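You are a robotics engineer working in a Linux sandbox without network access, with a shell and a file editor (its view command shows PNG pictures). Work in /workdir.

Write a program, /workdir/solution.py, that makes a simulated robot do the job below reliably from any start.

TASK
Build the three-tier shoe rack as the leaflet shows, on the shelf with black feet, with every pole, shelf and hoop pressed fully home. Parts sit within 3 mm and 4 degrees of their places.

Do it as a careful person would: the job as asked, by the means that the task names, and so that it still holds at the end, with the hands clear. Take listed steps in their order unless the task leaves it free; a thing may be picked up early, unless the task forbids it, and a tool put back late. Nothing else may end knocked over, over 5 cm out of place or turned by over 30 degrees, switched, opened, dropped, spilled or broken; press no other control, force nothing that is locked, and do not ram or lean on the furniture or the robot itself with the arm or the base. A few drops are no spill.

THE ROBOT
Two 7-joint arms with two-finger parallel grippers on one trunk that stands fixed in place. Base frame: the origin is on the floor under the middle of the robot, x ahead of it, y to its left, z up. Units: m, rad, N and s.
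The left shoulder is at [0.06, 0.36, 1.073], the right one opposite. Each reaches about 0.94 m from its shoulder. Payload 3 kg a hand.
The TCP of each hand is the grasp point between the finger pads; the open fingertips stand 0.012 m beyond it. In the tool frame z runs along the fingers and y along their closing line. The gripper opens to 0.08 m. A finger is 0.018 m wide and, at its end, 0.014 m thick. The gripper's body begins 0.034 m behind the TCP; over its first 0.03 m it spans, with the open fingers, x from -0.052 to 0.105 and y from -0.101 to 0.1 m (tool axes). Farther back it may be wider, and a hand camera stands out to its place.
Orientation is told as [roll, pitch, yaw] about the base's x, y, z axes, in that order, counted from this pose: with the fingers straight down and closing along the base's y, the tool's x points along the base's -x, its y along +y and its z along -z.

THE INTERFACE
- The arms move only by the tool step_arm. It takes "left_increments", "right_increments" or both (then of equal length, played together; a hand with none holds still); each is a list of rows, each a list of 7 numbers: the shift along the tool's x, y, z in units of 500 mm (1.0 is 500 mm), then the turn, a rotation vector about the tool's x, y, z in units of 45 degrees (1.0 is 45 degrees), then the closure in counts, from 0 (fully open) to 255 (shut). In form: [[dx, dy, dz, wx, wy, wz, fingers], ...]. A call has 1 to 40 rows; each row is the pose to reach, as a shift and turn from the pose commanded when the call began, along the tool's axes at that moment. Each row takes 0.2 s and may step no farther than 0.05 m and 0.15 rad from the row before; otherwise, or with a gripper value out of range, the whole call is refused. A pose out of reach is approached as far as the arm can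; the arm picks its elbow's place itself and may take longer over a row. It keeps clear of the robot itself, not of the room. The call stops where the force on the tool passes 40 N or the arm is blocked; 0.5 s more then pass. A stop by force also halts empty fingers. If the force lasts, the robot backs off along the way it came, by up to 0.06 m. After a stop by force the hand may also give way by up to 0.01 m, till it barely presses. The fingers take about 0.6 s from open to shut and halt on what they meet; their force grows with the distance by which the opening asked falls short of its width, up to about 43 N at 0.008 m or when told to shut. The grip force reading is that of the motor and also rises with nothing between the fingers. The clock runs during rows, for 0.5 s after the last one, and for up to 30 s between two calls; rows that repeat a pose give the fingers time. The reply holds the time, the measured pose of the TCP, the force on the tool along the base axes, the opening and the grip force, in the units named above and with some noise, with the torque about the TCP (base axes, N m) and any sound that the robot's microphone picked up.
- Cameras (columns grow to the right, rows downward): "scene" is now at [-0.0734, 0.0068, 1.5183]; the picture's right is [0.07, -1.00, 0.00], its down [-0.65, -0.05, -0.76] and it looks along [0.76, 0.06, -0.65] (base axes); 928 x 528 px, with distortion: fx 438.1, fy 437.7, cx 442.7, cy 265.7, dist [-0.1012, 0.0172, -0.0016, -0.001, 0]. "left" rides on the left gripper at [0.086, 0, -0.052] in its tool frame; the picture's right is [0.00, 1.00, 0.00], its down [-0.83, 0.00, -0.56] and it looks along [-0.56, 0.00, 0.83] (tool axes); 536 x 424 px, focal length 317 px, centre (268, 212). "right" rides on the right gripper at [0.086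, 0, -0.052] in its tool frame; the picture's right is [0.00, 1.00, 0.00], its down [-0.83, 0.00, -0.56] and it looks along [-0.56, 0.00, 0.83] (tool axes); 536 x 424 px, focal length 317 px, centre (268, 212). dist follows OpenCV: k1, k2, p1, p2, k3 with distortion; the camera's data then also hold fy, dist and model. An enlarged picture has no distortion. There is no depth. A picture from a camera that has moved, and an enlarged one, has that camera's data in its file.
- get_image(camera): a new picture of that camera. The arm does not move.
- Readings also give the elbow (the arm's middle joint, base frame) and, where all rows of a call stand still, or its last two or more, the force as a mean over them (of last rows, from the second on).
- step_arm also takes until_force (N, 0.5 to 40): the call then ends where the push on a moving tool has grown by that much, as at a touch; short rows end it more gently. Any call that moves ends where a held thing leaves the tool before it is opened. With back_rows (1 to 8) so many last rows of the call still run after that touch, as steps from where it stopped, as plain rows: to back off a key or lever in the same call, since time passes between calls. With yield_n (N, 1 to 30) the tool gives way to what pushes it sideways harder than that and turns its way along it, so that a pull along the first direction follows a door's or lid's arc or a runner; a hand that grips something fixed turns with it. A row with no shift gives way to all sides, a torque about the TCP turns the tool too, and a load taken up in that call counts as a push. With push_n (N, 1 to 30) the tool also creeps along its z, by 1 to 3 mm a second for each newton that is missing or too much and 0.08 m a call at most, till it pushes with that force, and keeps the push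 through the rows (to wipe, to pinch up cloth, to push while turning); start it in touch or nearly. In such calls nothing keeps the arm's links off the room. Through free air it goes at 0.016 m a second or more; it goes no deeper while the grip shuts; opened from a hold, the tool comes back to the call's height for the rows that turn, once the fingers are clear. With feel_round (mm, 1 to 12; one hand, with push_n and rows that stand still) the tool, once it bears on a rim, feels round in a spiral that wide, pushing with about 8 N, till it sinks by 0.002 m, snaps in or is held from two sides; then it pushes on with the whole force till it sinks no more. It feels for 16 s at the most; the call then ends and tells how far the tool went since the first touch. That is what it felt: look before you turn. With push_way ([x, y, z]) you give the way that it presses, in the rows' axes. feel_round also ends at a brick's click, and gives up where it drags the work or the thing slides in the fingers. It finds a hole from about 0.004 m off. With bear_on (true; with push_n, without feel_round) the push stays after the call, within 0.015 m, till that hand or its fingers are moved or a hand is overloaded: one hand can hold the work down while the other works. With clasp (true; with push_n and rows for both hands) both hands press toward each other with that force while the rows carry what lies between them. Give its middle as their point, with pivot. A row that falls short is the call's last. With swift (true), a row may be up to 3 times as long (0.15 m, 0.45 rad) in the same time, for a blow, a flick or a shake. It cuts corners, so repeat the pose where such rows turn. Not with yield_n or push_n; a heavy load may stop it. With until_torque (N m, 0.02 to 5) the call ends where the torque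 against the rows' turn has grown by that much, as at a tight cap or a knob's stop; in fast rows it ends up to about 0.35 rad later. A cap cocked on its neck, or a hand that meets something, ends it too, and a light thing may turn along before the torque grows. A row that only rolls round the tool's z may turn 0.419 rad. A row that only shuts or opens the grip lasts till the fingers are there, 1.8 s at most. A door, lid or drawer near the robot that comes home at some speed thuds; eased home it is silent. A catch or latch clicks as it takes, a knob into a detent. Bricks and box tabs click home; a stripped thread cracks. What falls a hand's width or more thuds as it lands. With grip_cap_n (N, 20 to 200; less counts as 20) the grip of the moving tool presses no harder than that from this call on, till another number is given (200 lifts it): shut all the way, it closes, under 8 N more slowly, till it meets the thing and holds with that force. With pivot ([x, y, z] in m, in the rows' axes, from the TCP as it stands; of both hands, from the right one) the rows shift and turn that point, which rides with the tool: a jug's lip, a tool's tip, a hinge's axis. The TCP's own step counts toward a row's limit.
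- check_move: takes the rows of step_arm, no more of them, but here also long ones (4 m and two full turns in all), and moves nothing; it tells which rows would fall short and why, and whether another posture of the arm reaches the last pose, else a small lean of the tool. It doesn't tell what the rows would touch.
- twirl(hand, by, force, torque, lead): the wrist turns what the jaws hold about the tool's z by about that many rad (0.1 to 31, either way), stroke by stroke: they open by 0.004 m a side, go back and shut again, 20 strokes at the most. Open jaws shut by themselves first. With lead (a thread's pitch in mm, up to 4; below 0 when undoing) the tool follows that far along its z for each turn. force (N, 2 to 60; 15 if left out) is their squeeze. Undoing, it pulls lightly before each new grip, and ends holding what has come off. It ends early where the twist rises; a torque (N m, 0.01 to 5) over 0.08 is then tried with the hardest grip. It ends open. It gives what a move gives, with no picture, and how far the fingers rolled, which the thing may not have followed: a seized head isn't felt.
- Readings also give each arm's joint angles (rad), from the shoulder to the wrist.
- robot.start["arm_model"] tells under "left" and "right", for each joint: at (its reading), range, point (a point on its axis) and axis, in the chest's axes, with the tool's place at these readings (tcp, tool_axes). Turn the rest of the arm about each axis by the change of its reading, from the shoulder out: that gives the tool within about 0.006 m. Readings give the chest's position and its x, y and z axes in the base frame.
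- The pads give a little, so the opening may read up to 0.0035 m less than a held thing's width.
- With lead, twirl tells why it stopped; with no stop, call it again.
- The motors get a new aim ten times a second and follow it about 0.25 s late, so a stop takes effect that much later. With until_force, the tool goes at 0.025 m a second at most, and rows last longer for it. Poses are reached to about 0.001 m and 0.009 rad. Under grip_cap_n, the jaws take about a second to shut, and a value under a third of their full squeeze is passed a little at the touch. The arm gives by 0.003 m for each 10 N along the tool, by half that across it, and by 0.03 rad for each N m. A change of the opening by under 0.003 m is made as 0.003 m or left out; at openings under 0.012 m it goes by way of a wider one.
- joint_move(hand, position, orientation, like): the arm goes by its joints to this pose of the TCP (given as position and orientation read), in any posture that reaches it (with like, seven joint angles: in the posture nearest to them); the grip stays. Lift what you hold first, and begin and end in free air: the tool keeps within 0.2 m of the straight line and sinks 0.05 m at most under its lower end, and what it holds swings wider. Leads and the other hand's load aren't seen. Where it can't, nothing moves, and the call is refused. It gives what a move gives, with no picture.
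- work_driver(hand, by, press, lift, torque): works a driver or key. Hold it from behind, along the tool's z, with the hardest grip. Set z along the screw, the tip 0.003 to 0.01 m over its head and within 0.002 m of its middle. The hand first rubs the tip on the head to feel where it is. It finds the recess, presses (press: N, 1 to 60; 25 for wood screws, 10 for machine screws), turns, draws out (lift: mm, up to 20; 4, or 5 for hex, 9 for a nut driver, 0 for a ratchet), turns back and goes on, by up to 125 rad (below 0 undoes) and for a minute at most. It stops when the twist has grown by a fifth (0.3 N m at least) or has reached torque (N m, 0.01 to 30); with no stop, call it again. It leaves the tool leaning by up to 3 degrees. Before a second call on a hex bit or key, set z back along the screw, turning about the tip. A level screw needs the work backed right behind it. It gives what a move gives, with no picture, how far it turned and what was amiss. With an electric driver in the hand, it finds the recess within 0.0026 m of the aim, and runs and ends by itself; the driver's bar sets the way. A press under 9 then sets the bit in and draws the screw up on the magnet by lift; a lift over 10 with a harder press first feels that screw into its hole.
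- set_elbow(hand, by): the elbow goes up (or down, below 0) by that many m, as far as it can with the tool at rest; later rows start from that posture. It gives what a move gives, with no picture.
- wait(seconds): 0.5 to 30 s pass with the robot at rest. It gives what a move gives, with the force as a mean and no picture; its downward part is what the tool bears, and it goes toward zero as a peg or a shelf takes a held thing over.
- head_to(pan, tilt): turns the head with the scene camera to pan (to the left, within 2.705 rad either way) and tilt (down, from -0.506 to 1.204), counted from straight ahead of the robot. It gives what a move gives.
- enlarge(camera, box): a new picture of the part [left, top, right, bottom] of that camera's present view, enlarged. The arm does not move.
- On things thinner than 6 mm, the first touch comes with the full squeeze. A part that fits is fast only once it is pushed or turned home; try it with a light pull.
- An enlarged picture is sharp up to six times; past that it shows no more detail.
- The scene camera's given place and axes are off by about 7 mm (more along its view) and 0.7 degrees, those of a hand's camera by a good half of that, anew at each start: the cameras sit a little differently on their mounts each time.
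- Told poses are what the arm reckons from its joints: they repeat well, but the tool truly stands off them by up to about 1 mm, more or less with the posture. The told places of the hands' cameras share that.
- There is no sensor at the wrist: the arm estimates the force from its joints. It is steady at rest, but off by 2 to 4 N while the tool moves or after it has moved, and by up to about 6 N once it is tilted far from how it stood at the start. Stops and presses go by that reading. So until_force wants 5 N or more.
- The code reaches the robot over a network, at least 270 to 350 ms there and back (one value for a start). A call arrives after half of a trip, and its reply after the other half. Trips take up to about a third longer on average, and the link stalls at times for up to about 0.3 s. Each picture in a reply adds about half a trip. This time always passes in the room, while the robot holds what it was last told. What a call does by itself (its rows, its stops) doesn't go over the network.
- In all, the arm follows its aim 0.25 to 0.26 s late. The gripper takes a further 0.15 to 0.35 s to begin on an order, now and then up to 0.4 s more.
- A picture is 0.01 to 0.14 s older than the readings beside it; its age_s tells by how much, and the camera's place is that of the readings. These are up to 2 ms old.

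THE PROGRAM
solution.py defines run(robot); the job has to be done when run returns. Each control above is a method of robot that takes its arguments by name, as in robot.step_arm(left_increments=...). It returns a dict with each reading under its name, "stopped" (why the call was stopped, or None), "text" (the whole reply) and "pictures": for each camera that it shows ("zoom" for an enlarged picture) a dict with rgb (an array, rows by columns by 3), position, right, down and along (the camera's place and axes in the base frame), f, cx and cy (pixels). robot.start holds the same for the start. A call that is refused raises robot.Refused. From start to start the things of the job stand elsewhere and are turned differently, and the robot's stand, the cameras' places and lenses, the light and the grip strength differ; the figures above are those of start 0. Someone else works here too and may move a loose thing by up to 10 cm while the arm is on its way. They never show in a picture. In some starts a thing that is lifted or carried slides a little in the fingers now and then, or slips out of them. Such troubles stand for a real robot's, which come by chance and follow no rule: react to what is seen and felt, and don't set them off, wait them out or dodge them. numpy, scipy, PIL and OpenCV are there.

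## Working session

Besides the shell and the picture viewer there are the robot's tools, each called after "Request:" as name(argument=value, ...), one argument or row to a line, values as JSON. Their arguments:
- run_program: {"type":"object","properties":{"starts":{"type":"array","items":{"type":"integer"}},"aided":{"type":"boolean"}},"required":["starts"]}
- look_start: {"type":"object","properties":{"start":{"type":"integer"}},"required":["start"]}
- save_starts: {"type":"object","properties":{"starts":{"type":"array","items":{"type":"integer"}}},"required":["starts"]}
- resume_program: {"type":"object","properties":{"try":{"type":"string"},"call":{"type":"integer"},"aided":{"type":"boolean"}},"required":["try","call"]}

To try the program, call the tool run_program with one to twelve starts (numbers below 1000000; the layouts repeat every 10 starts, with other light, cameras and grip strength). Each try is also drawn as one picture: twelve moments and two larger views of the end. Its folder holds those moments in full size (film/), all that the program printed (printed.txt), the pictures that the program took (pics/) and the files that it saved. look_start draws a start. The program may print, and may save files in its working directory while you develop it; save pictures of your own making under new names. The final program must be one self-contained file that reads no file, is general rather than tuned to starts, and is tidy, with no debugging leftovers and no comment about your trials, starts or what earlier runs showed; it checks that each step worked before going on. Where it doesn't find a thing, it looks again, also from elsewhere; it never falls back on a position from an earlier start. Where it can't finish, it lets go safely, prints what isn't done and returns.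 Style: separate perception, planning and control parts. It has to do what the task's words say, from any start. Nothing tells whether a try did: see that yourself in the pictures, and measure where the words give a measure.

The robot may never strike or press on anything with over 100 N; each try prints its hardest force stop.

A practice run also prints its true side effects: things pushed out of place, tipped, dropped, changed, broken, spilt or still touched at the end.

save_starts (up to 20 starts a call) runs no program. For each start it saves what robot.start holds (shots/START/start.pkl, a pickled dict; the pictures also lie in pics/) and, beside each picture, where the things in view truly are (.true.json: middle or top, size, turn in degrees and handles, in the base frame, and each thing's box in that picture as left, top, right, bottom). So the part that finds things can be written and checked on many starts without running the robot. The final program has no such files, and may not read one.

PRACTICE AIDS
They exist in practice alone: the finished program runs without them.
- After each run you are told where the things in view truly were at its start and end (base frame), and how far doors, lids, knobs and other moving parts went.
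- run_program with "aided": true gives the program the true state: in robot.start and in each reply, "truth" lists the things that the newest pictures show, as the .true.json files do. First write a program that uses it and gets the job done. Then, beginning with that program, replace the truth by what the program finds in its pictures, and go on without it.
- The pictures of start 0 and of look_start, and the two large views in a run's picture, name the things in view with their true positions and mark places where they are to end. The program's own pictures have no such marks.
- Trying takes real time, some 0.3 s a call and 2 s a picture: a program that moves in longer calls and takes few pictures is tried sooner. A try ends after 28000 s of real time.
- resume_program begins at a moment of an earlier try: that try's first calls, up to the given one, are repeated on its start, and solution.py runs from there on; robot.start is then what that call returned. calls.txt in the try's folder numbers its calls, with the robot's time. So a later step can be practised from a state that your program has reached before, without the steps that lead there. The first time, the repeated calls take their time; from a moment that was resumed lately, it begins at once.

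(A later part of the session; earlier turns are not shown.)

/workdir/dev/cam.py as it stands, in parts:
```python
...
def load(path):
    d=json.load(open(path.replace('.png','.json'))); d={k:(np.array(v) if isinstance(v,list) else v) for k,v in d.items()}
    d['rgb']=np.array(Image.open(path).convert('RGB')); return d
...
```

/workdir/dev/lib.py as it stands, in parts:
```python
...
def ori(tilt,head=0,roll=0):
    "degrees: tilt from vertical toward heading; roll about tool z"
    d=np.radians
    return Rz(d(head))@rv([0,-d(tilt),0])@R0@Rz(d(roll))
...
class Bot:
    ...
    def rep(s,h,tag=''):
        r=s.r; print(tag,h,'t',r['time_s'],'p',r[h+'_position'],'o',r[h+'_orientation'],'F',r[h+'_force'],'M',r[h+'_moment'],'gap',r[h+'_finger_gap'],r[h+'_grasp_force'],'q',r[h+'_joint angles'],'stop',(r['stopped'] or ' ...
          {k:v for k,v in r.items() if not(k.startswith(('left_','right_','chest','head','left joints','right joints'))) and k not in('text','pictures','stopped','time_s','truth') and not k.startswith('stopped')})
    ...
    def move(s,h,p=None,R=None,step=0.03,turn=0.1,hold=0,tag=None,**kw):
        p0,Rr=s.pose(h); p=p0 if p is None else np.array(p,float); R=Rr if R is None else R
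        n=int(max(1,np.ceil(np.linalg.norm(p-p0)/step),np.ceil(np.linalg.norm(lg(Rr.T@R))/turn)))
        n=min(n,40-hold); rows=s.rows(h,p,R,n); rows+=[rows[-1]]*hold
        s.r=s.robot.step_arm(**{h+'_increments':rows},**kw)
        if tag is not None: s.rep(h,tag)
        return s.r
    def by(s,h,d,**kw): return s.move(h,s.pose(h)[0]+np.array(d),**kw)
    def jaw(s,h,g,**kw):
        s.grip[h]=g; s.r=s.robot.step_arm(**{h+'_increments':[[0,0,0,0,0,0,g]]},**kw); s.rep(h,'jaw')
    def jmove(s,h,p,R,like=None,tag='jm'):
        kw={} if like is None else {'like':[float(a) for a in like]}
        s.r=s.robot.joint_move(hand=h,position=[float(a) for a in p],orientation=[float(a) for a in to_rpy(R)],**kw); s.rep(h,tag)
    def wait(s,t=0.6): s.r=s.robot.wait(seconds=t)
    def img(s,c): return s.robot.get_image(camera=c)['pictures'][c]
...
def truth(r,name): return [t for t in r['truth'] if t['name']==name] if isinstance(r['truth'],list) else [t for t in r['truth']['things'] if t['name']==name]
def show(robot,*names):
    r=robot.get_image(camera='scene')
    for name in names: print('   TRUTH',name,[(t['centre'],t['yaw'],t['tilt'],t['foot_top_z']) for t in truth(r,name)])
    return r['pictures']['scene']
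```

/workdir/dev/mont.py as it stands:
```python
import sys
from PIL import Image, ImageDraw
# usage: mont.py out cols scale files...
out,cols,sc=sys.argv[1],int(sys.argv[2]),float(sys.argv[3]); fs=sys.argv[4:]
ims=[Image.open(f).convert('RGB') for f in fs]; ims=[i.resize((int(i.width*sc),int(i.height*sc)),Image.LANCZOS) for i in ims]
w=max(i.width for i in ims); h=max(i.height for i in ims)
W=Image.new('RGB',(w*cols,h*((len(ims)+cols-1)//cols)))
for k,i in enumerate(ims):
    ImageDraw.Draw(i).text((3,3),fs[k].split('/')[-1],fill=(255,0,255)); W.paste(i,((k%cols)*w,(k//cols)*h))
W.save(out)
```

```bash
cd /workdir; ls; ls dev runs; cat dev/lib.py
```

```text
dev
pics
runs
shots
solution.py
start0
dev:
cam.py
e1.py
e2.py
e3.py
e4.py
e5.py
k1.py
k2.py
lib.py
mont.py
p.sh
t1.py
vis.py

runs:
002_start1
003_start2
004_start5
005_start3
006_start3
007_start4
008_start4
009_start0
009_start1
009_start11
009_start2
009_start3
009_start4
009_start5
009_start7
import numpy as np, cv2
from scipy.spatial.transform import Rotation as Rot
from scipy.optimize import least_squares
np.set_printoptions(precision=4,suppress=True,linewidth=200)
R0=np.diag([-1.,1,-1]); Z=np.array([0,0,1.])
def rv(v): return Rot.from_rotvec(v).as_matrix()
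def lg(R): return Rot.from_matrix(R).as_rotvec()
def Rz(a): return rv([0,0,a])
def from_rpy(o): return Rot.from_euler('xyz',o).as_matrix()@R0
def to_rpy(R): return Rot.from_matrix(R@R0.T).as_euler('xyz')
def ori(tilt,head=0,roll=0):
    "degrees: tilt from vertical toward heading; roll about tool z"
    d=np.radians
    return Rz(d(head))@rv([0,-d(tilt),0])@R0@Rz(d(roll))
class Kin:
    def __init__(s,start,hand):
        m=start['arm_model'][hand]; s.at=np.array(m['at']); s.rng=np.array(m['range'])
        s.pt=np.array(m['point'])+start['chest position']; s.ax=np.array(m['axis']); s.ax/=np.linalg.norm(s.ax,axis=1)[:,None]
        s.tcp=np.array(m['tcp'])+start['chest position']; s.R=np.array(m['tool_axes']).T
        s.K=[np.cross(np.eye(3),a) for a in s.ax]
    def fk(s,q):
        R=np.eye(3); t=np.zeros(3); P=[];A=[]
        for i in range(7):
            P.append(R@s.pt[i]+t); A.append(R@s.ax[i]); a=q[i]-s.at[i]; K=s.K[i]
            Ri=np.eye(3)+np.sin(a)*K+(1-np.cos(a))*K@K
            t=t+R@(s.pt[i]-Ri@s.pt[i]); R=R@Ri
        return R@s.tcp+t,R@s.R,np.array(P),np.array(A)
    def ik(s,p,R,q0,it=80,margin=0.03,null=0.1):
        q=np.array(q0,float); lo=s.rng[:,0]+margin; hi=s.rng[:,1]-margin; lo[3]=0.5; mid=(lo+hi)/2; half=(hi-lo)/2
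        for k in range(it):
            x,Rx,P,A=s.fk(q); e=np.r_[p-x,0.3*cv2.Rodrigues(R@Rx.T)[0][:,0]]
            if np.linalg.norm(e)<2e-4 and (k>it//2 or not null): break
            J=np.r_[np.cross(A,x-P).T,0.3*A.T]
            Ji=J.T@np.linalg.inv(J@J.T+1e-4*np.eye(6)); dq=Ji@e
            if null and k<it//2: dq+=(np.eye(7)-Ji@J)@(-null*((q-mid)/half)**5*3)
            q=np.clip(q+dq*min(1,0.3/np.abs(dq).max()),lo,hi)
        return q,np.linalg.norm(e)
    def margin(s,q):
        m=np.minimum(q-s.rng[:,0],s.rng[:,1]-q); m[3]=min(m[3],q[3]-0.467); return m.min()
class Bot:
    def __init__(s,robot):
        s.robot=robot; s.r=robot.start; s.grip={h:(0 if s.r[h+'_finger_gap']>0.07 else 255) for h in('left','right')}
        s.kin={h:Kin(robot.start,h) for h in s.grip} if 'arm_model' in robot.start else None
    def pose(s,h): return np.array(s.r[h+'_position']),from_rpy(s.r[h+'_orientation'])
    def q(s,h): return np.array(s.r[h+'_joint angles'])
    def rep(s,h,tag=''):
        r=s.r; print(tag,h,'t',r['time_s'],'p',r[h+'_position'],'o',r[h+'_orientation'],'F',r[h+'_force'],'M',r[h+'_moment'],'gap',r[h+'_finger_gap'],r[h+'_grasp_force'],'q',r[h+'_joint angles'],'stop',(r['stopped'] or '')[:90],
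          {k:v for k,v in r.items() if not(k.startswith(('left_','right_','chest','head','left joints','right joints'))) and k not in('text','pictures','stopped','time_s','truth') and not k.startswith('stopped')})
    def rows(s,h,p,R,n):
        p0,Rr=s.pose(h); d=Rr.T@(p-p0)/0.5; w=lg(Rr.T@R)/(np.pi/4)
        return [[*map(float,d*k/n),*map(float,w*k/n),s.grip[h]] for k in range(1,n+1)]
    def move(s,h,p=None,R=None,step=0.03,turn=0.1,hold=0,tag=None,**kw):
        p0,Rr=s.pose(h); p=p0 if p is None else np.array(p,float); R=Rr if R is None else R
        n=int(max(1,np.ceil(np.linalg.norm(p-p0)/step),np.ceil(np.linalg.norm(lg(Rr.T@R))/turn)))
        n=min(n,40-hold); rows=s.rows(h,p,R,n); rows+=[rows[-1]]*hold
        s.r=s.robot.step_arm(**{h+'_increments':rows},**kw)
        if tag is not None: s.rep(h,tag)
        return s.r
    def by(s,h,d,**kw): return s.move(h,s.pose(h)[0]+np.array(d),**kw)
    def jaw(s,h,g,**kw):
        s.grip[h]=g; s.r=s.robot.step_arm(**{h+'_increments':[[0,0,0,0,0,0,g]]},**kw); s.rep(h,'jaw')
    def jmove(s,h,p,R,like=None,tag='jm'):
        kw={} if like is None else {'like':[float(a) for a in like]}
        s.r=s.robot.joint_move(hand=h,position=[float(a) for a in p],orientation=[float(a) for a in to_rpy(R)],**kw); s.rep(h,tag)
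    def wait(s,t=0.6): s.r=s.robot.wait(seconds=t)
    def img(s,c): return s.robot.get_image(camera=c)['pictures'][c]
    def zoom(s,c,box): return s.robot.enlarge(camera=c,box=[int(round(b)) for b in box])['pictures']['zoom']
    def zoom_at(s,c,pic,X,k=6):
        u,v=proj(pic,X)[0]; H,W=pic['rgb'].shape[:2]; w,h=W/k/2,H/k/2
        u=np.clip(u,w,W-w); v=np.clip(v,h,H-h)
        return s.zoom(c,[u-w,v-h,u+w,v+h])
def ray(p,uv):
    uv=np.atleast_2d(np.array(uv,float))
    K=np.array([[p['f'],0,p['cx']],[0,p.get('fy',p['f']),p['cy']],[0,0,1]])
    n=cv2.undistortPoints(uv[:,None,:],K,np.array(p.get('dist',np.zeros(5)),float))[:,0]
    return n[:,:1]*p['right']+n[:,1:]*p['down']+p['along']
def onz(p,uv,z):
    r=ray(p,uv); return p['position']+r*((z-p['position'][2])/r[:,2:])
def proj(p,X):
    X=np.atleast_2d(X)-p['position']; c=np.c_[X@p['right'],X@p['down'],X@p['along']]
    K=np.array([[p['f'],0,p['cx']],[0,p.get('fy',p['f']),p['cy']],[0,0,1]])
    return cv2.projectPoints(c,np.zeros(3),np.zeros(3),K,np.array(p.get('dist',np.zeros(5)),float))[0][:,0]
def truth(r,name): return [t for t in r['truth'] if t['name']==name] if isinstance(r['truth'],list) else [t for t in r['truth']['things'] if t['name']==name]
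def show(robot,*names):
    r=robot.get_image(camera='scene')
    for name in names: print('   TRUTH',name,[(t['centre'],t['yaw'],t['tilt'],t['foot_top_z']) for t in truth(r,name)])
    return r['pictures']['scene']
```

```bash
cd /workdir; cat dev/vis.py dev/cam.py dev/e5.py dev/t1.py dev/p.sh; ls runs/009_start0 runs/009_start0/pics
```

```text
def rectify(pic,c,half,res,axes=np.eye(3)):
    g=np.arange(-half,half+res/2,res); X=c+g[None,:,None]*axes[:,0]+g[:,None,None]*axes[:,1]-pic['position']
    d=X@pic['along']; u=pic['f']*(X@pic['right'])/d+pic['cx']-PIX; v=pic['f']*(X@pic['down'])/d+pic['cy']-PIX
    im=pic['rgb'].astype(np.float32); px=res*pic['f']/d.mean()
    im=cv2.GaussianBlur(im,(0,0),max(0.6,0.4*px))
    ok=(u>1)&(v>1)&(u<im.shape[1]-2)&(v<im.shape[0]-2)
    return cv2.remap(im,u.astype(np.float32),v.astype(np.float32),cv2.INTER_LINEAR,borderMode=cv2.BORDER_REPLICATE),ok,g
PIX=0.5
def feat(im,kind):
    if kind=='socket': return np.log(im.mean(2)+20)
    return 2.5*(im[...,0]-im[...,2])/(im.sum(2)+40)
def fit_circle(pic,c,r,kind,search=0.012,dbg=None):
    res=0.0002; im,ok,g=rectify(pic,np.array(c),r+search+0.003,res); f=feat(im,kind)
    fb=cv2.GaussianBlur(f,(0,0),1.5); gy,gx=np.gradient(fb); m=np.hypot(gx,gy)+0.02; gx=gx/m*ok; gy=gy/m*ok
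    n=int(r/res)+6; yy,xx=np.mgrid[-n:n+1,-n:n+1].astype(np.float32); rr=np.hypot(xx,yy)+1e-6; w=np.exp(-0.5*((rr-r/res)/1.5)**2); w/=w.sum()
    sc=cv2.filter2D(gx.astype(np.float32),-1,w*xx/rr,borderType=cv2.BORDER_CONSTANT)+cv2.filter2D(gy.astype(np.float32),-1,w*yy/rr,borderType=cv2.BORDER_CONSTANT)
    sc[np.hypot(*np.meshgrid(g,g))>search]=-1
    iy,ix=np.unravel_index(sc.argmax(),sc.shape); p=np.array([ix,iy,r/res],float)
    th=np.arange(120)*2*np.pi/120; D=np.c_[np.cos(th),np.sin(th)]
    for span in(4,2.5):
        t=p[2]+np.arange(-span,span+.1,0.25)
        sm=lambda t:cv2.remap(f,(p[0]+D[:,:1]*t).astype(np.float32),(p[1]+D[:,1:]*t).astype(np.float32),cv2.INTER_LINEAR)
        d=sm(t+1)-sm(t-1); k=d.argmax(1); st=d.max(1); good=(k>0)&(k<len(t)-1)&(st>0.04)
        ww=np.clip(d-0.7*st[:,None],0,None)+1e-9; tt=(ww*t).sum(1)/ww.sum(1)
        E=p[:2]+D*tt[:,None]
        if good.sum()<10: return None
        p=least_squares(lambda p:np.hypot(*(E[good]-p[:2]).T)-p[2],p,loss='cauchy',f_scale=0.5).x
    e=np.abs(np.hypot(*(E-p[:2]).T)-p[2]); inl=(good&(e<1.0)).mean()
    if dbg is not None:
        o=np.clip(im,0,255).astype(np.uint8).copy()
        for q,k in zip(E,good&(e<1)): o[int(round(q[1])),int(round(q[0]))]=(0,255,0) if k else (255,0,255)
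        dbg.append(o)
    return np.array(c)+[g[0]+p[0]*res,g[0]+p[1]*res,0],p[2]*res,inl,sc.max()
import numpy as np, json, cv2
from PIL import Image
def load(path):
    d=json.load(open(path.replace('.png','.json'))); d={k:(np.array(v) if isinstance(v,list) else v) for k,v in d.items()}
    d['rgb']=np.array(Image.open(path).convert('RGB')); return d
def ray(p,uv):
    uv=np.atleast_2d(np.array(uv,float))
    K=np.array([[p['f'],0,p['cx']],[0,p.get('fy',p['f']),p['cy']],[0,0,1]])
    n=cv2.undistortPoints(uv[:,None,:],K,np.array(p.get('dist',np.zeros(5)),float))[:,0]
    return n[:,:1]*p['right']+n[:,1:]*p['down']+p['along']
def onz(p,uv,z):
    r=ray(p,uv); return p['position']+r*((z-p['position'][2])/r[:,2:])
def proj(p,X):
    X=np.atleast_2d(X)-p['position']; c=np.c_[X@p['right'],X@p['down'],X@p['along']]
    K=np.array([[p['f'],0,p['cx']],[0,p.get('fy',p['f']),p['cy']],[0,0,1]])
    return cv2.projectPoints(c,np.zeros(3),np.zeros(3),K,np.array(p.get('dist',np.zeros(5)),float))[0][:,0]
SG={'left':1,'right':-1}
NAT=[0.1,0.3,0,1.9,0,0.7,0.1]
def park(b,h): b.jmove(h,[0.38,SG[h]*0.47,1.25],ori(15),like=[-0.2,-0.8,0,2.3,0,1.3,-0.2],tag='park')
def go(b,h,p,R,**kw):
    b.move(h,p,R,**kw)
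    if np.linalg.norm(b.pose(h)[0]-p)>0.0005 or np.linalg.norm(lg(b.pose(h)[1].T@R))>0.004: b.move(h,p,R)
def tr(robot,b,h,tag):
    r=robot.get_image(camera=h); p=b.pose(h)[0]
    t=min(truth(r,'copper pole'),key=lambda t:np.linalg.norm(np.array(t['centre'])+[0,0,0.078]-p))
    print('REL',tag,b.r['time_s'],(np.array(t['centre'])-p).round(4),t['tilt'],b.r[h+'_finger_gap'],b.r['stopped'],b.r.get('heard'))
    return r['pictures'][h]
def run(robot):
    b=Bot(robot)
    robot.head_to(pan=0,tilt=0.62)
    park(b,'left'); park(b,'right'); r=robot.get_image(camera='scene'); pic=r['pictures']['scene']
    X=np.array([[x,y,z] for x in(0.52,1.14) for y in(-0.63,0.55) for z in(0.78,0.82)]); uv=proj(pic,X); lo,hi=uv.min(0),uv.max(0); print(lo,hi)
    w=(hi-lo)/[3,2]
    for j in range(2):
        for i in range(3): b.zoom('scene',np.r_[np.maximum(lo+w*[i,j]-6,0),np.minimum(lo+w*[i+1,j+1]+6,[928,528])])
    import json; json.dump(r['truth'],open('truth.json','w'))
    for h in('left','right'):
        T=min([t for t in truth(r,'copper pole') if t['centre'][1]*SG[h]>0],key=lambda t:t['centre'][0]); T=np.array(T['centre'])+[0,0,0.094]
        R=ori(10); b.grip[h]=128
        b.jmove(h,T+[0,0,0.08],R,like=NAT); b.jaw(h,128)
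        rr=robot.get_image(camera=h); b.zoom_at(h,rr['pictures'][h],T,3)
        f=truth(rr,'footed shelf')[0]; a=np.radians(f['yaw']+90); S=np.array(f['centre'])+Rz(a)@[-0.088,SG[h]*0.2405,0.019]
        T2=min(truth(rr,'copper pole'),key=lambda t:np.linalg.norm(t['centre']-T)); T2=np.array(T2['centre'])+[0,0,0.094]; print('MOVED',T2-T); T=T2
        go(b,h,T-[0,0,0.018],R,step=0.02)
        b.jaw(h,255); b.by(h,[0,0,0.07],step=0.015); tr(robot,b,h,'up')
        b.move(h,S+[0,0,0.2]); pic=tr(robot,b,h,'over'); b.zoom_at(h,pic,S,4)
        go(b,h,S+[0,0,0.175],R); pic=tr(robot,b,h,'low'); b.zoom_at(h,pic,S,5)
        b.move(h,S+[0,0,0.2]); b.move(h,T+[0,0,0.04]); tr(robot,b,h,'back')
        b.move(h,T-[0,0,0.018],step=0.005,until_force=6); b.jaw(h,128); b.by(h,[0,0,0.1]); park(b,h)
import sys,glob; sys.path.insert(0,'dev')
exec(open('dev/lib.py').read()); exec(open('dev/vis.py').read()); import cam
from PIL import Image
fs=sorted(glob.glob('runs/007_start4/pics/*zoom.png'))[:12]
S=[np.array([0.765+sx*0.0865,-0.035+0.239,0.779]) for sx in(-1,1)]+[np.array([0.685,0.27,0.928])]
dbg=[];obs=[]
for i,f in enumerate(fs):
    p=cam.load(f); r=fit_circle(p,S[i%3],0.0104 if i%3<2 else 0.0095,'socket' if i%3<2 else 'pole',dbg=dbg)
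    Rc=np.c_[p['right'],p['down'],p['along']]
    if r[2]>0.55: obs.append((i%3,p['position'],Rc,Rc.T@(r[0]-p['position']),r[1]))
n=max(len(d) for d in dbg); W=np.zeros((3*n,4*n,3),np.uint8)
for i,d in enumerate(dbg): W[i%3*n:i%3*n+len(d),i//3*n:i//3*n+len(d)]=d
Image.fromarray(W).save('pics/m1.png')
def res(x):
    out=[x[:3]/0.003,x[3:6]/0.005]
    for k,pos,Rc,v,r in obs:
        X=rv(x[3:6]).T@(Rc.T@(x[6+3*k:9+3*k]-pos)-x[:3]); out.append((X-v*np.linalg.norm(X)/np.linalg.norm(v))/0.0003)
    return np.concatenate(out)
s=least_squares(res,np.r_[np.zeros(6),np.concatenate(S)]); x=s.x; print(x[:6]); print(x[6:].reshape(3,3), np.linalg.norm(x[6:9]-x[9:12])); print((res(x)[6:]*0.3).reshape(-1,3).round(2).T)
for k,pos,Rc,v,r in obs:
    X=rv(x[3:6]).T@(Rc.T@(x[6+3*k:9+3*k]-pos)-x[:3]); print(k,round(r*np.linalg.norm(X)/np.linalg.norm(v)*1000,3),end='; ')
#!/bin/bash
# print last run's log compactly
d=${1:-$(ls -d /workdir/runs/* | tail -1)}; echo $d; sed 's/ M \[[^]]*\]//; s/ stop  {}//; s/the force on the tool changed.*{/ {/' $d/printed.txt | cut -c1-${2:-230}
runs/009_start0:
calls.txt
film
film.png
pics
printed.txt
solution.py
truth.json

runs/009_start0/pics:
000_left.json
000_left.png
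000_right.json
000_right.png
000_scene.json
000_scene.png
005_scene.json
005_scene.png
006_zoom.json
006_zoom.png
007_zoom.json
007_zoom.png
008_zoom.json
008_zoom.png
009_zoom.json
009_zoom.png
010_zoom.json
010_zoom.png
011_zoom.json
011_zoom.png
015_left.json
015_left.png
016_zoom.json
016_zoom.png
022_left.json
022_left.png
025_left.json
025_left.png
026_zoom.json
026_zoom.png
029_left.json
029_left.png
030_zoom.json
030_zoom.png
034_left.json
034_left.png
043_right.json
043_right.png
044_zoom.json
044_zoom.png
049_right.json
049_right.png
052_right.json
052_right.png
053_zoom.json
053_zoom.png
056_right.json
056_right.png
057_zoom.json
057_zoom.png
061_right.json
061_right.png
```

```bash
cd /workdir; P=runs/009_start0/pics; python dev/mont.py pics/m1.png 3 0.6 $P/00[6-9]_zoom.png $P/01[01]_zoom.png; python dev/mont.py pics/m2.png 3 1 $P/015_left.png $P/016_zoom.png $P/022_left.png $P/026_zoom.png $P/029_left.png $P/030_zoom.png; cat $P/006_zoom.json; cat $P/005_scene.json; python -c "
import json;d=json.load(open('runs/009_start0/truth.json'));print(json.dumps(d)[:3500])"
```

```text
{"position": [-0.0697, 0.0002, 1.5262], "right": [0.0014, -1.0, 0.0], "down": [-0.5818, -0.0008, -0.8133], "along": [0.8133, 0.0011, -0.5818], "f": 1973.9, "cx": 1238.0, "cy": 261.7, "age_s": 0.04}{"position": [-0.0697, 0.0001, 1.5262], "right": [0.0013, -1.0, 0.0], "down": [-0.5818, -0.0007, -0.8133], "along": [0.8133, 0.0011, -0.5818], "f": 438.1, "cx": 442.7, "cy": 265.7, "fy": 437.7, "dist": [-0.1012, 0.0172, -0.0016, -0.001, 0], "model": "radial", "age_s": 0.018}[{"name": "footed shelf", "centre": [0.791, -0.029, 0.76], "size": [0.508, 0.203, 0.039], "yaw": -93.0, "tilt": 0, "foot_top_z": [0.74, 0.779]}, {"name": "grid shelf", "centre": [0.827, 0.433, 0.787], "size": [0.505, 0.2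, 0.036], "yaw": -2.0, "tilt": 0, "foot_top_z": [0.769, 0.805]}, {"name": "wood-topped shelf", "centre": [0.844, -0.513, 0.788], "size": [0.505, 0.2, 0.039], "yaw": 0.0, "tilt": 0, "foot_top_z": [0.769, 0.808]}, {"name": "copper pole", "centre": [0.605, 0.271, 0.834], "size": [0.023, 0.022, 0.188], "yaw": -90.0, "tilt": 0, "foot_top_z": [0.74, 0.928]}, {"name": "copper pole", "centre": [0.66, 0.271, 0.834], "size": [0.023, 0.022, 0.188], "yaw": -90.0, "tilt": 0, "foot_top_z": [0.74, 0.928]}, {"name": "copper pole", "centre": [0.715, 0.271, 0.834], "size": [0.023, 0.022, 0.188], "yaw": -90.0, "tilt": 0, "foot_top_z": [0.74, 0.928]}, {"name": "copper pole", "centre": [0.77, 0.272, 0.834], "size": [0.023, 0.022, 0.188], "yaw": -90.0, "tilt": 0, "foot_top_z": [0.74, 0.928]}, {"name": "copper pole", "centre": [0.647, -0.353, 0.834], "size": [0.023, 0.022, 0.188], "yaw": -87.0, "tilt": 0, "foot_top_z": [0.74, 0.928]}, {"name": "copper pole", "centre": [0.702, -0.35, 0.834], "size": [0.023, 0.022, 0.188], "yaw": -87.0, "tilt": 0, "foot_top_z": [0.74, 0.928]}, {"name": "copper pole", "centre": [0.757, -0.346, 0.834], "size": [0.023, 0.022, 0.188], "yaw": -87.0, "tilt": 0, "foot_top_z": [0.74, 0.928]}, {"name": "copper pole", "centre": [0.812, -0.343, 0.834], "size": [0.023, 0.022, 0.188], "yaw": -87.0, "tilt": 0, "foot_top_z": [0.74, 0.928]}, {"name": "copper hoop", "centre": [0.93, 0.272, 0.802], "size": [0.023, 0.2, 0.101], "yaw": -90.0, "tilt": 0, "foot_top_z": [0.752, 0.853]}, {"name": "copper hoop", "centre": [0.972, -0.333, 0.802], "size": [0.023, 0.2, 0.101], "yaw": -87.0, "tilt": 0, "foot_top_z": [0.752, 0.853]}]
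```

View /workdir/pics/m1.png

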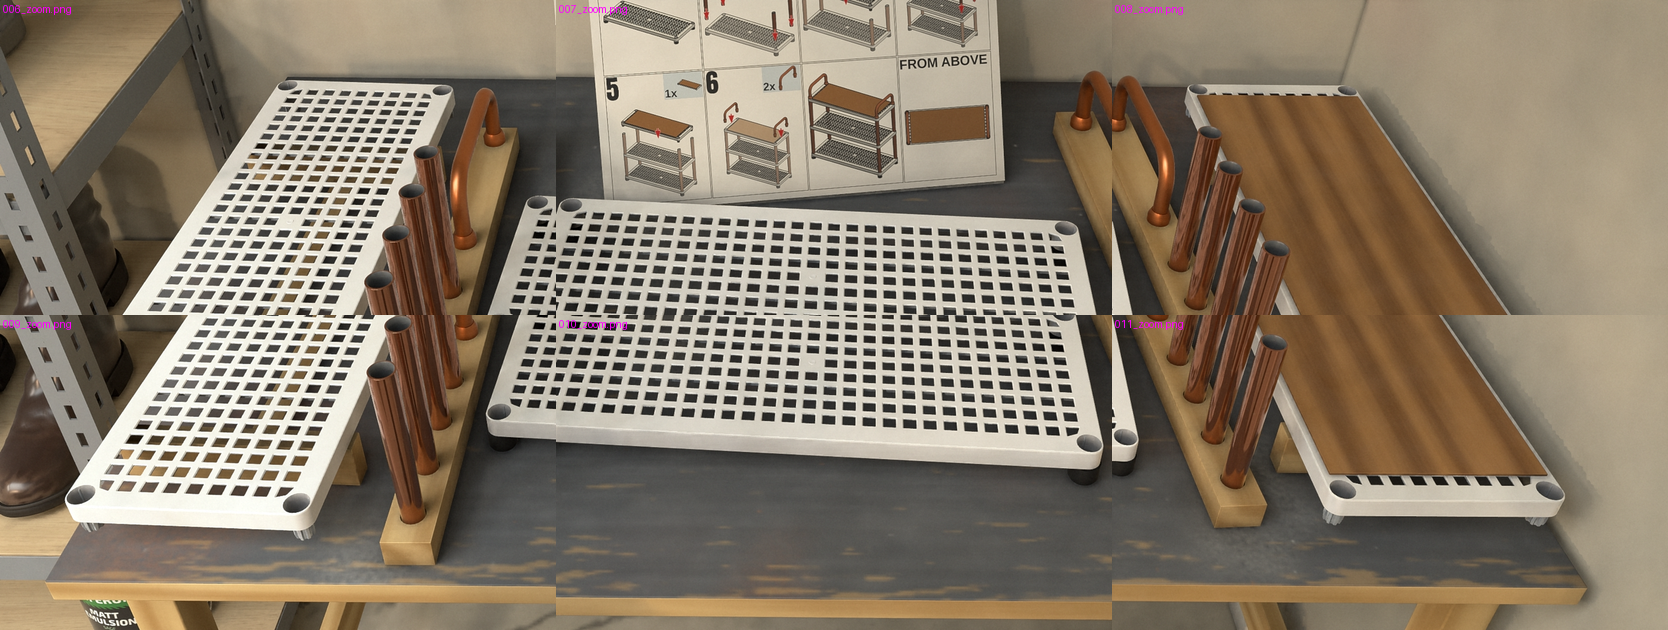

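View /workdir/pics/m2.png

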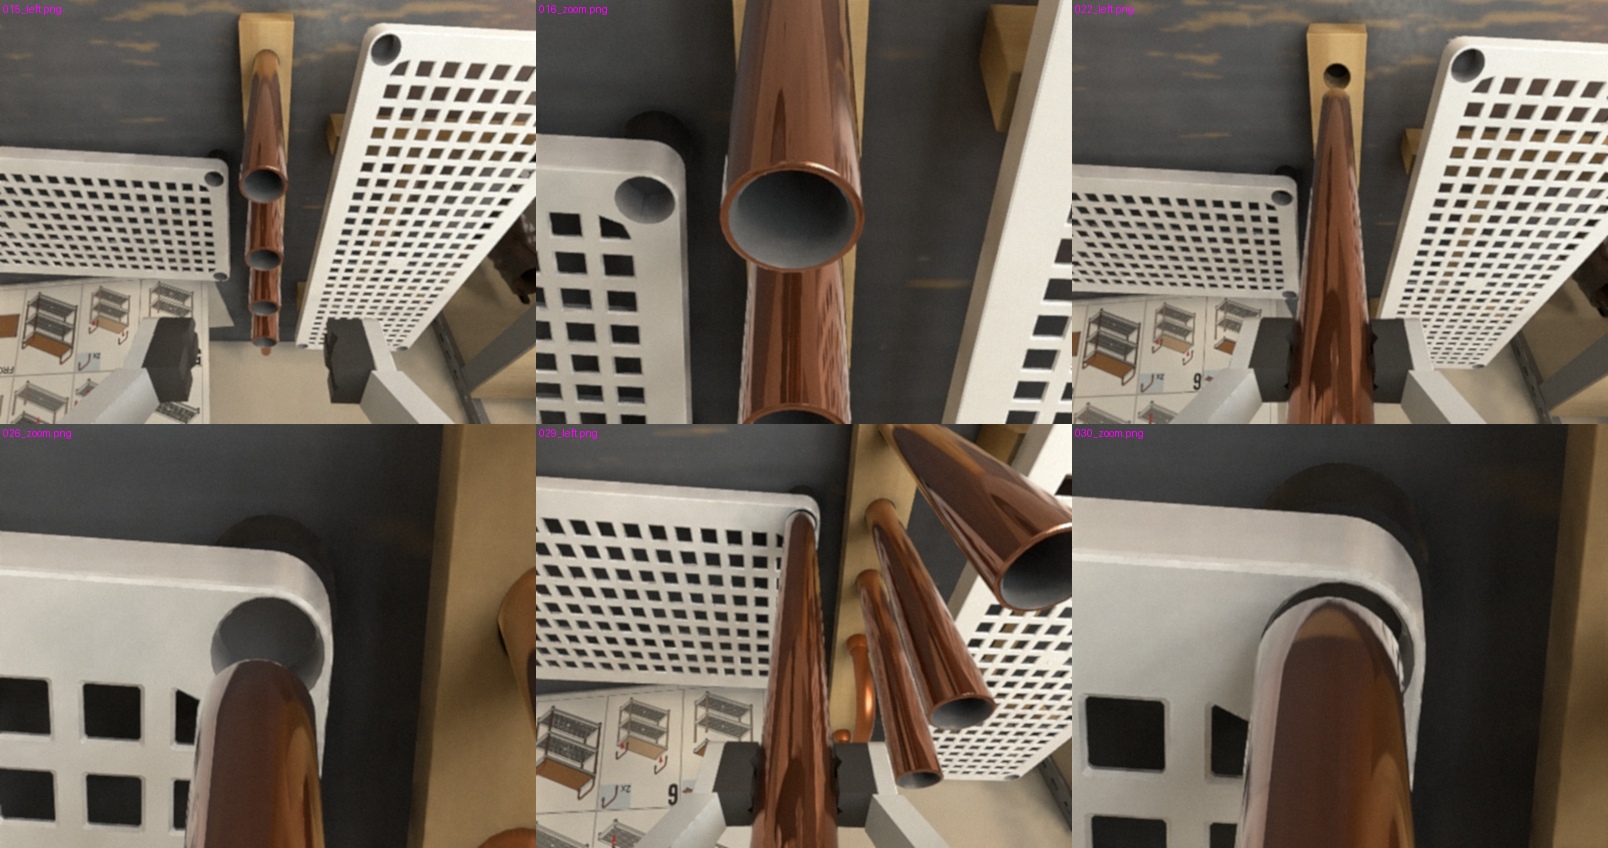

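View /workdir/runs/009_start0/pics/005_scene.png

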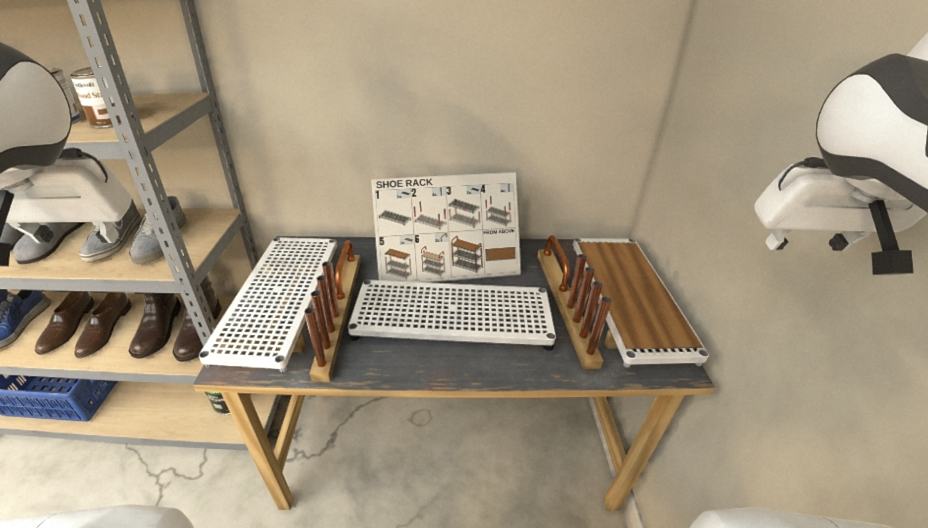

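```bash
cd /workdir; cat dev/e2.py; echo ------; cat dev/e4.py | head -60; echo -----; cat runs/005_start3/solution.py | tail -25
```

```text
def run(robot):
    b=Bot(robot); h='left'
    g=truth(robot.start,'grid shelf')[0]; print(g)
    c=np.array(g['centre']); a=np.radians(g['yaw']); u=np.array([np.cos(a),np.sin(a),0])
    R=ori(90,g['yaw'],-90)
    P=c-u*(0.2525-0.018); P[2]=0.795
    b.move('right',[0.42,-0.40,1.05],ori(0))
    b.grip[h]=120
    b.move(h,[0.42,0.42,1.05],ori(0))
    pre=P-u*0.05
    b.jmove(h,pre+[0,0,0.05],R,like=[-0.9,0.66,0.4,2.6,2.5,1.3,-1.6])
    b.move(h,pre,R,tag='pre')
    b.move(h,P,R,step=0.01,tag='in',until_force=10)
    b.wait(); b.rep(h,'w')
    b.jaw(h,255); b.wait(); b.rep(h,'w')
    b.img('left'); show(robot,'grid shelf')
    for dz in(0.01,0.01,0.02,0.04):
        b.by(h,[0,0,dz],step=0.01,hold=2,tag='up'); show(robot,'grid shelf')
    b.img('left')
    b.wait(10); b.rep(h,'w'); show(robot,'grid shelf')
------
SG={'left':1,'right':-1}
NAT=[0.1,0.3,0,1.9,0,0.7,0.1]
def park(b,h): b.jmove(h,[0.38,SG[h]*0.47,1.25],ori(15),like=[-0.2,-0.8,0,2.3,0,1.3,-0.2],tag='park')
def go(b,h,p,R,**kw):
    b.move(h,p,R,**kw)
    if np.linalg.norm(b.pose(h)[0]-p)>0.0005 or np.linalg.norm(lg(b.pose(h)[1].T@R))>0.004: b.move(h,p,R)
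def pole(b,h,T,S,tilt,head):
    R=ori(tilt,head); R2=ori(tilt,0); b.grip[h]=128
    b.jmove(h,T+[0,0,0.08],R,like=NAT); b.jaw(h,128)
    go(b,h,T+[0,0,0.02],R); go(b,h,T-[0,0,0.016],R,step=0.012,tag='at')
    b.jaw(h,255)
    b.by(h,[0,0,0.04],step=0.01); p=b.pose(h)[0]; p[2]=S[2]+0.172+0.02; b.move(h,p)
    P=S+[0,0,0.172+0.005]
    b.move(h,P+[0,0,0.015],R2); go(b,h,P,R2); b.rep(h,'over')
    b.by(h,[0,0,-0.02],step=0.003,until_force=8,tag='down')
    b.by(h,[0,0,-0.02],step=0.003,until_force=28,tag='press')
    b.jaw(h,128); b.by(h,[0,0,0.06])
def run(robot):
    b=Bot(robot)
    robot.head_to(pan=0,tilt=0.62)
    park(b,'left'); park(b,'right'); show(robot)
    for h,y in(('left',0.27),('right',-0.34)):
        for x,sx,tilt in((0.795,1,12),(0.74,-1,5)):
            pole(b,h,np.array([x,y,0.928]),np.array([0.765+sx*0.088,-0.035+SG[h]*0.2405,0.779]),tilt,SG[h]*25 if tilt>8 else 0)
        if h=='left':
            b.jmove(h,[0.80,0.422,0.92],ori(10),like=NAT); b.jaw(h,100)
            b.move(h,[0.80,0.422,0.83]); b.by(h,[0,0,-0.03],step=0.004,until_force=6,tag='touch')
            b.by(h,[0,0,-0.005],hold=2,tag='lean')
            b.by(h,[-0.062,0,0],step=0.006,hold=2,tag='drag'); b.by(h,[0,0,0.1])
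        park(b,h)
    pic=show(robot,'copper pole','footed shelf','grid shelf','drying rest')
    for sx in(-1,1):
        for sy in(-1,1): b.zoom_at('scene',pic,[0.765+sx*0.088,-0.035+sy*0.2405,0.951],6)
-----
    return cv2.projectPoints(c,np.zeros(3),np.zeros(3),K,np.array(p.get('dist',np.zeros(5)),float))[0][:,0]
def truth(r,name): return [t for t in r['truth'] if t['name']==name] if isinstance(r['truth'],list) else [t for t in r['truth']['things'] if t['name']==name]
def show(robot,name):
    r=robot.get_image(camera='scene'); print('   TRUTH',[{k:v for k,v in t.items() if k not in('box','name')} for t in truth(r,name)]); return r['pictures']['scene']
def run(robot):
    b=Bot(robot); h='left'
    g=truth(robot.start,'grid shelf')[0]; print(g)
    c=np.array(g['centre']); a=np.radians(g['yaw']); u=np.array([np.cos(a),np.sin(a),0])
    R=ori(90,g['yaw'],-90)
    P=c-u*(0.2525-0.014); P[2]=0.795
    b.move('right',[0.42,-0.40,1.05],ori(0),tag='')
    b.move(h,[0.42,0.42,1.05],ori(0),tag='')
    pre=P-u*0.06
    q,e=b.kin[h].ik(pre+[0,0,0.15],R,[-0.9,0.66,0.4,2.6,2.5,1.3,-1.6],null=0); print(q,e)
    b.jmove(h,pre+[0,0,0.15],R,like=q)
    b.move(h,pre,R,tag='pre')
    b.img('left'); show(robot,'grid shelf')
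    b.move(h,P,R,step=0.01,tag='in',until_force=10)
    b.wait(); b.rep(h,'w')
    b.jaw(h,255); b.wait(); b.rep(h,'w')
    b.img('left'); show(robot,'grid shelf')
    for dz in(0.01,0.01,0.02,0.04,0.08):
        b.by(h,[0,0,dz],step=0.01,hold=2,tag='up'); show(robot,'grid shelf')
    b.img('left')
    b.wait(5); b.rep(h,'w'); show(robot,'grid shelf')
```

```bash
cd /workdir; cat > dev/e6.py <<'EOF'
SG={'left':1,'right':-1}
NAT=[0.1,0.3,0,1.9,0,0.7,0.1]
def park(b,h): b.jmove(h,[0.38,SG[h]*0.47,1.25],ori(15),like=[-0.2,-0.8,0,2.3,0,1.3,-0.2],tag='park')
def run(robot):
    b=Bot(robot); h='right'; N='wood-topped shelf'
    robot.head_to(pan=0,tilt=0.62)
    park(b,'left'); park(b,'right')
    g=truth(robot.get_image(camera='scene'),N)[0]; c=np.array(g['centre']); a=np.radians(g['yaw']); u=np.array([np.cos(a),np.sin(a),0])
    D=c-u*0.05; D[2]=0.92
    b.jmove(h,D,ori(10),like=NAT); b.jaw(h,100)
    D[2]=0.83; b.move(h,D); b.by(h,[0,0,-0.03],step=0.003,until_force=6,tag='touch')
    b.by(h,[0,0,-0.004],hold=2,tag='lean')
    b.by(h,-0.062*u,step=0.006,hold=2,tag='drag'); b.by(h,[0,0,0.1]); b.jaw(h,105)
    park(b,h)
    g=truth(robot.get_image(camera='scene'),N)[0]; print(g); c=np.array(g['centre']); a=np.radians(g['yaw']); u=np.array([np.cos(a),np.sin(a),0])
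    R=ori(90,g['yaw'],90); P=c-u*(0.2525-0.028); P[2]=0.798; pre=P-u*0.055
    b.jmove(h,pre+[0,0,0.08],R,like=[-0.9,0.66,0.4,2.6,2.5,1.3,-1.6])
    b.move(h,pre,R,tag='pre'); b.img(h)
    b.move(h,P,R,step=0.01,tag='in',until_force=10)
    b.wait(); b.rep(h,'w')
    b.jaw(h,255); b.wait(); b.rep(h,'w')
    b.img(h); show(robot,N)
    for dz in(0.01,0.02,0.04,0.04):
        b.by(h,[0,0,dz],step=0.01,hold=2,tag='up'); show(robot,N)
    b.img(h)
    b.wait(10); b.rep(h,'w'); show(robot,N)
EOF
cat dev/lib.py dev/e6.py > solution.py
```

```text
(no output)
```

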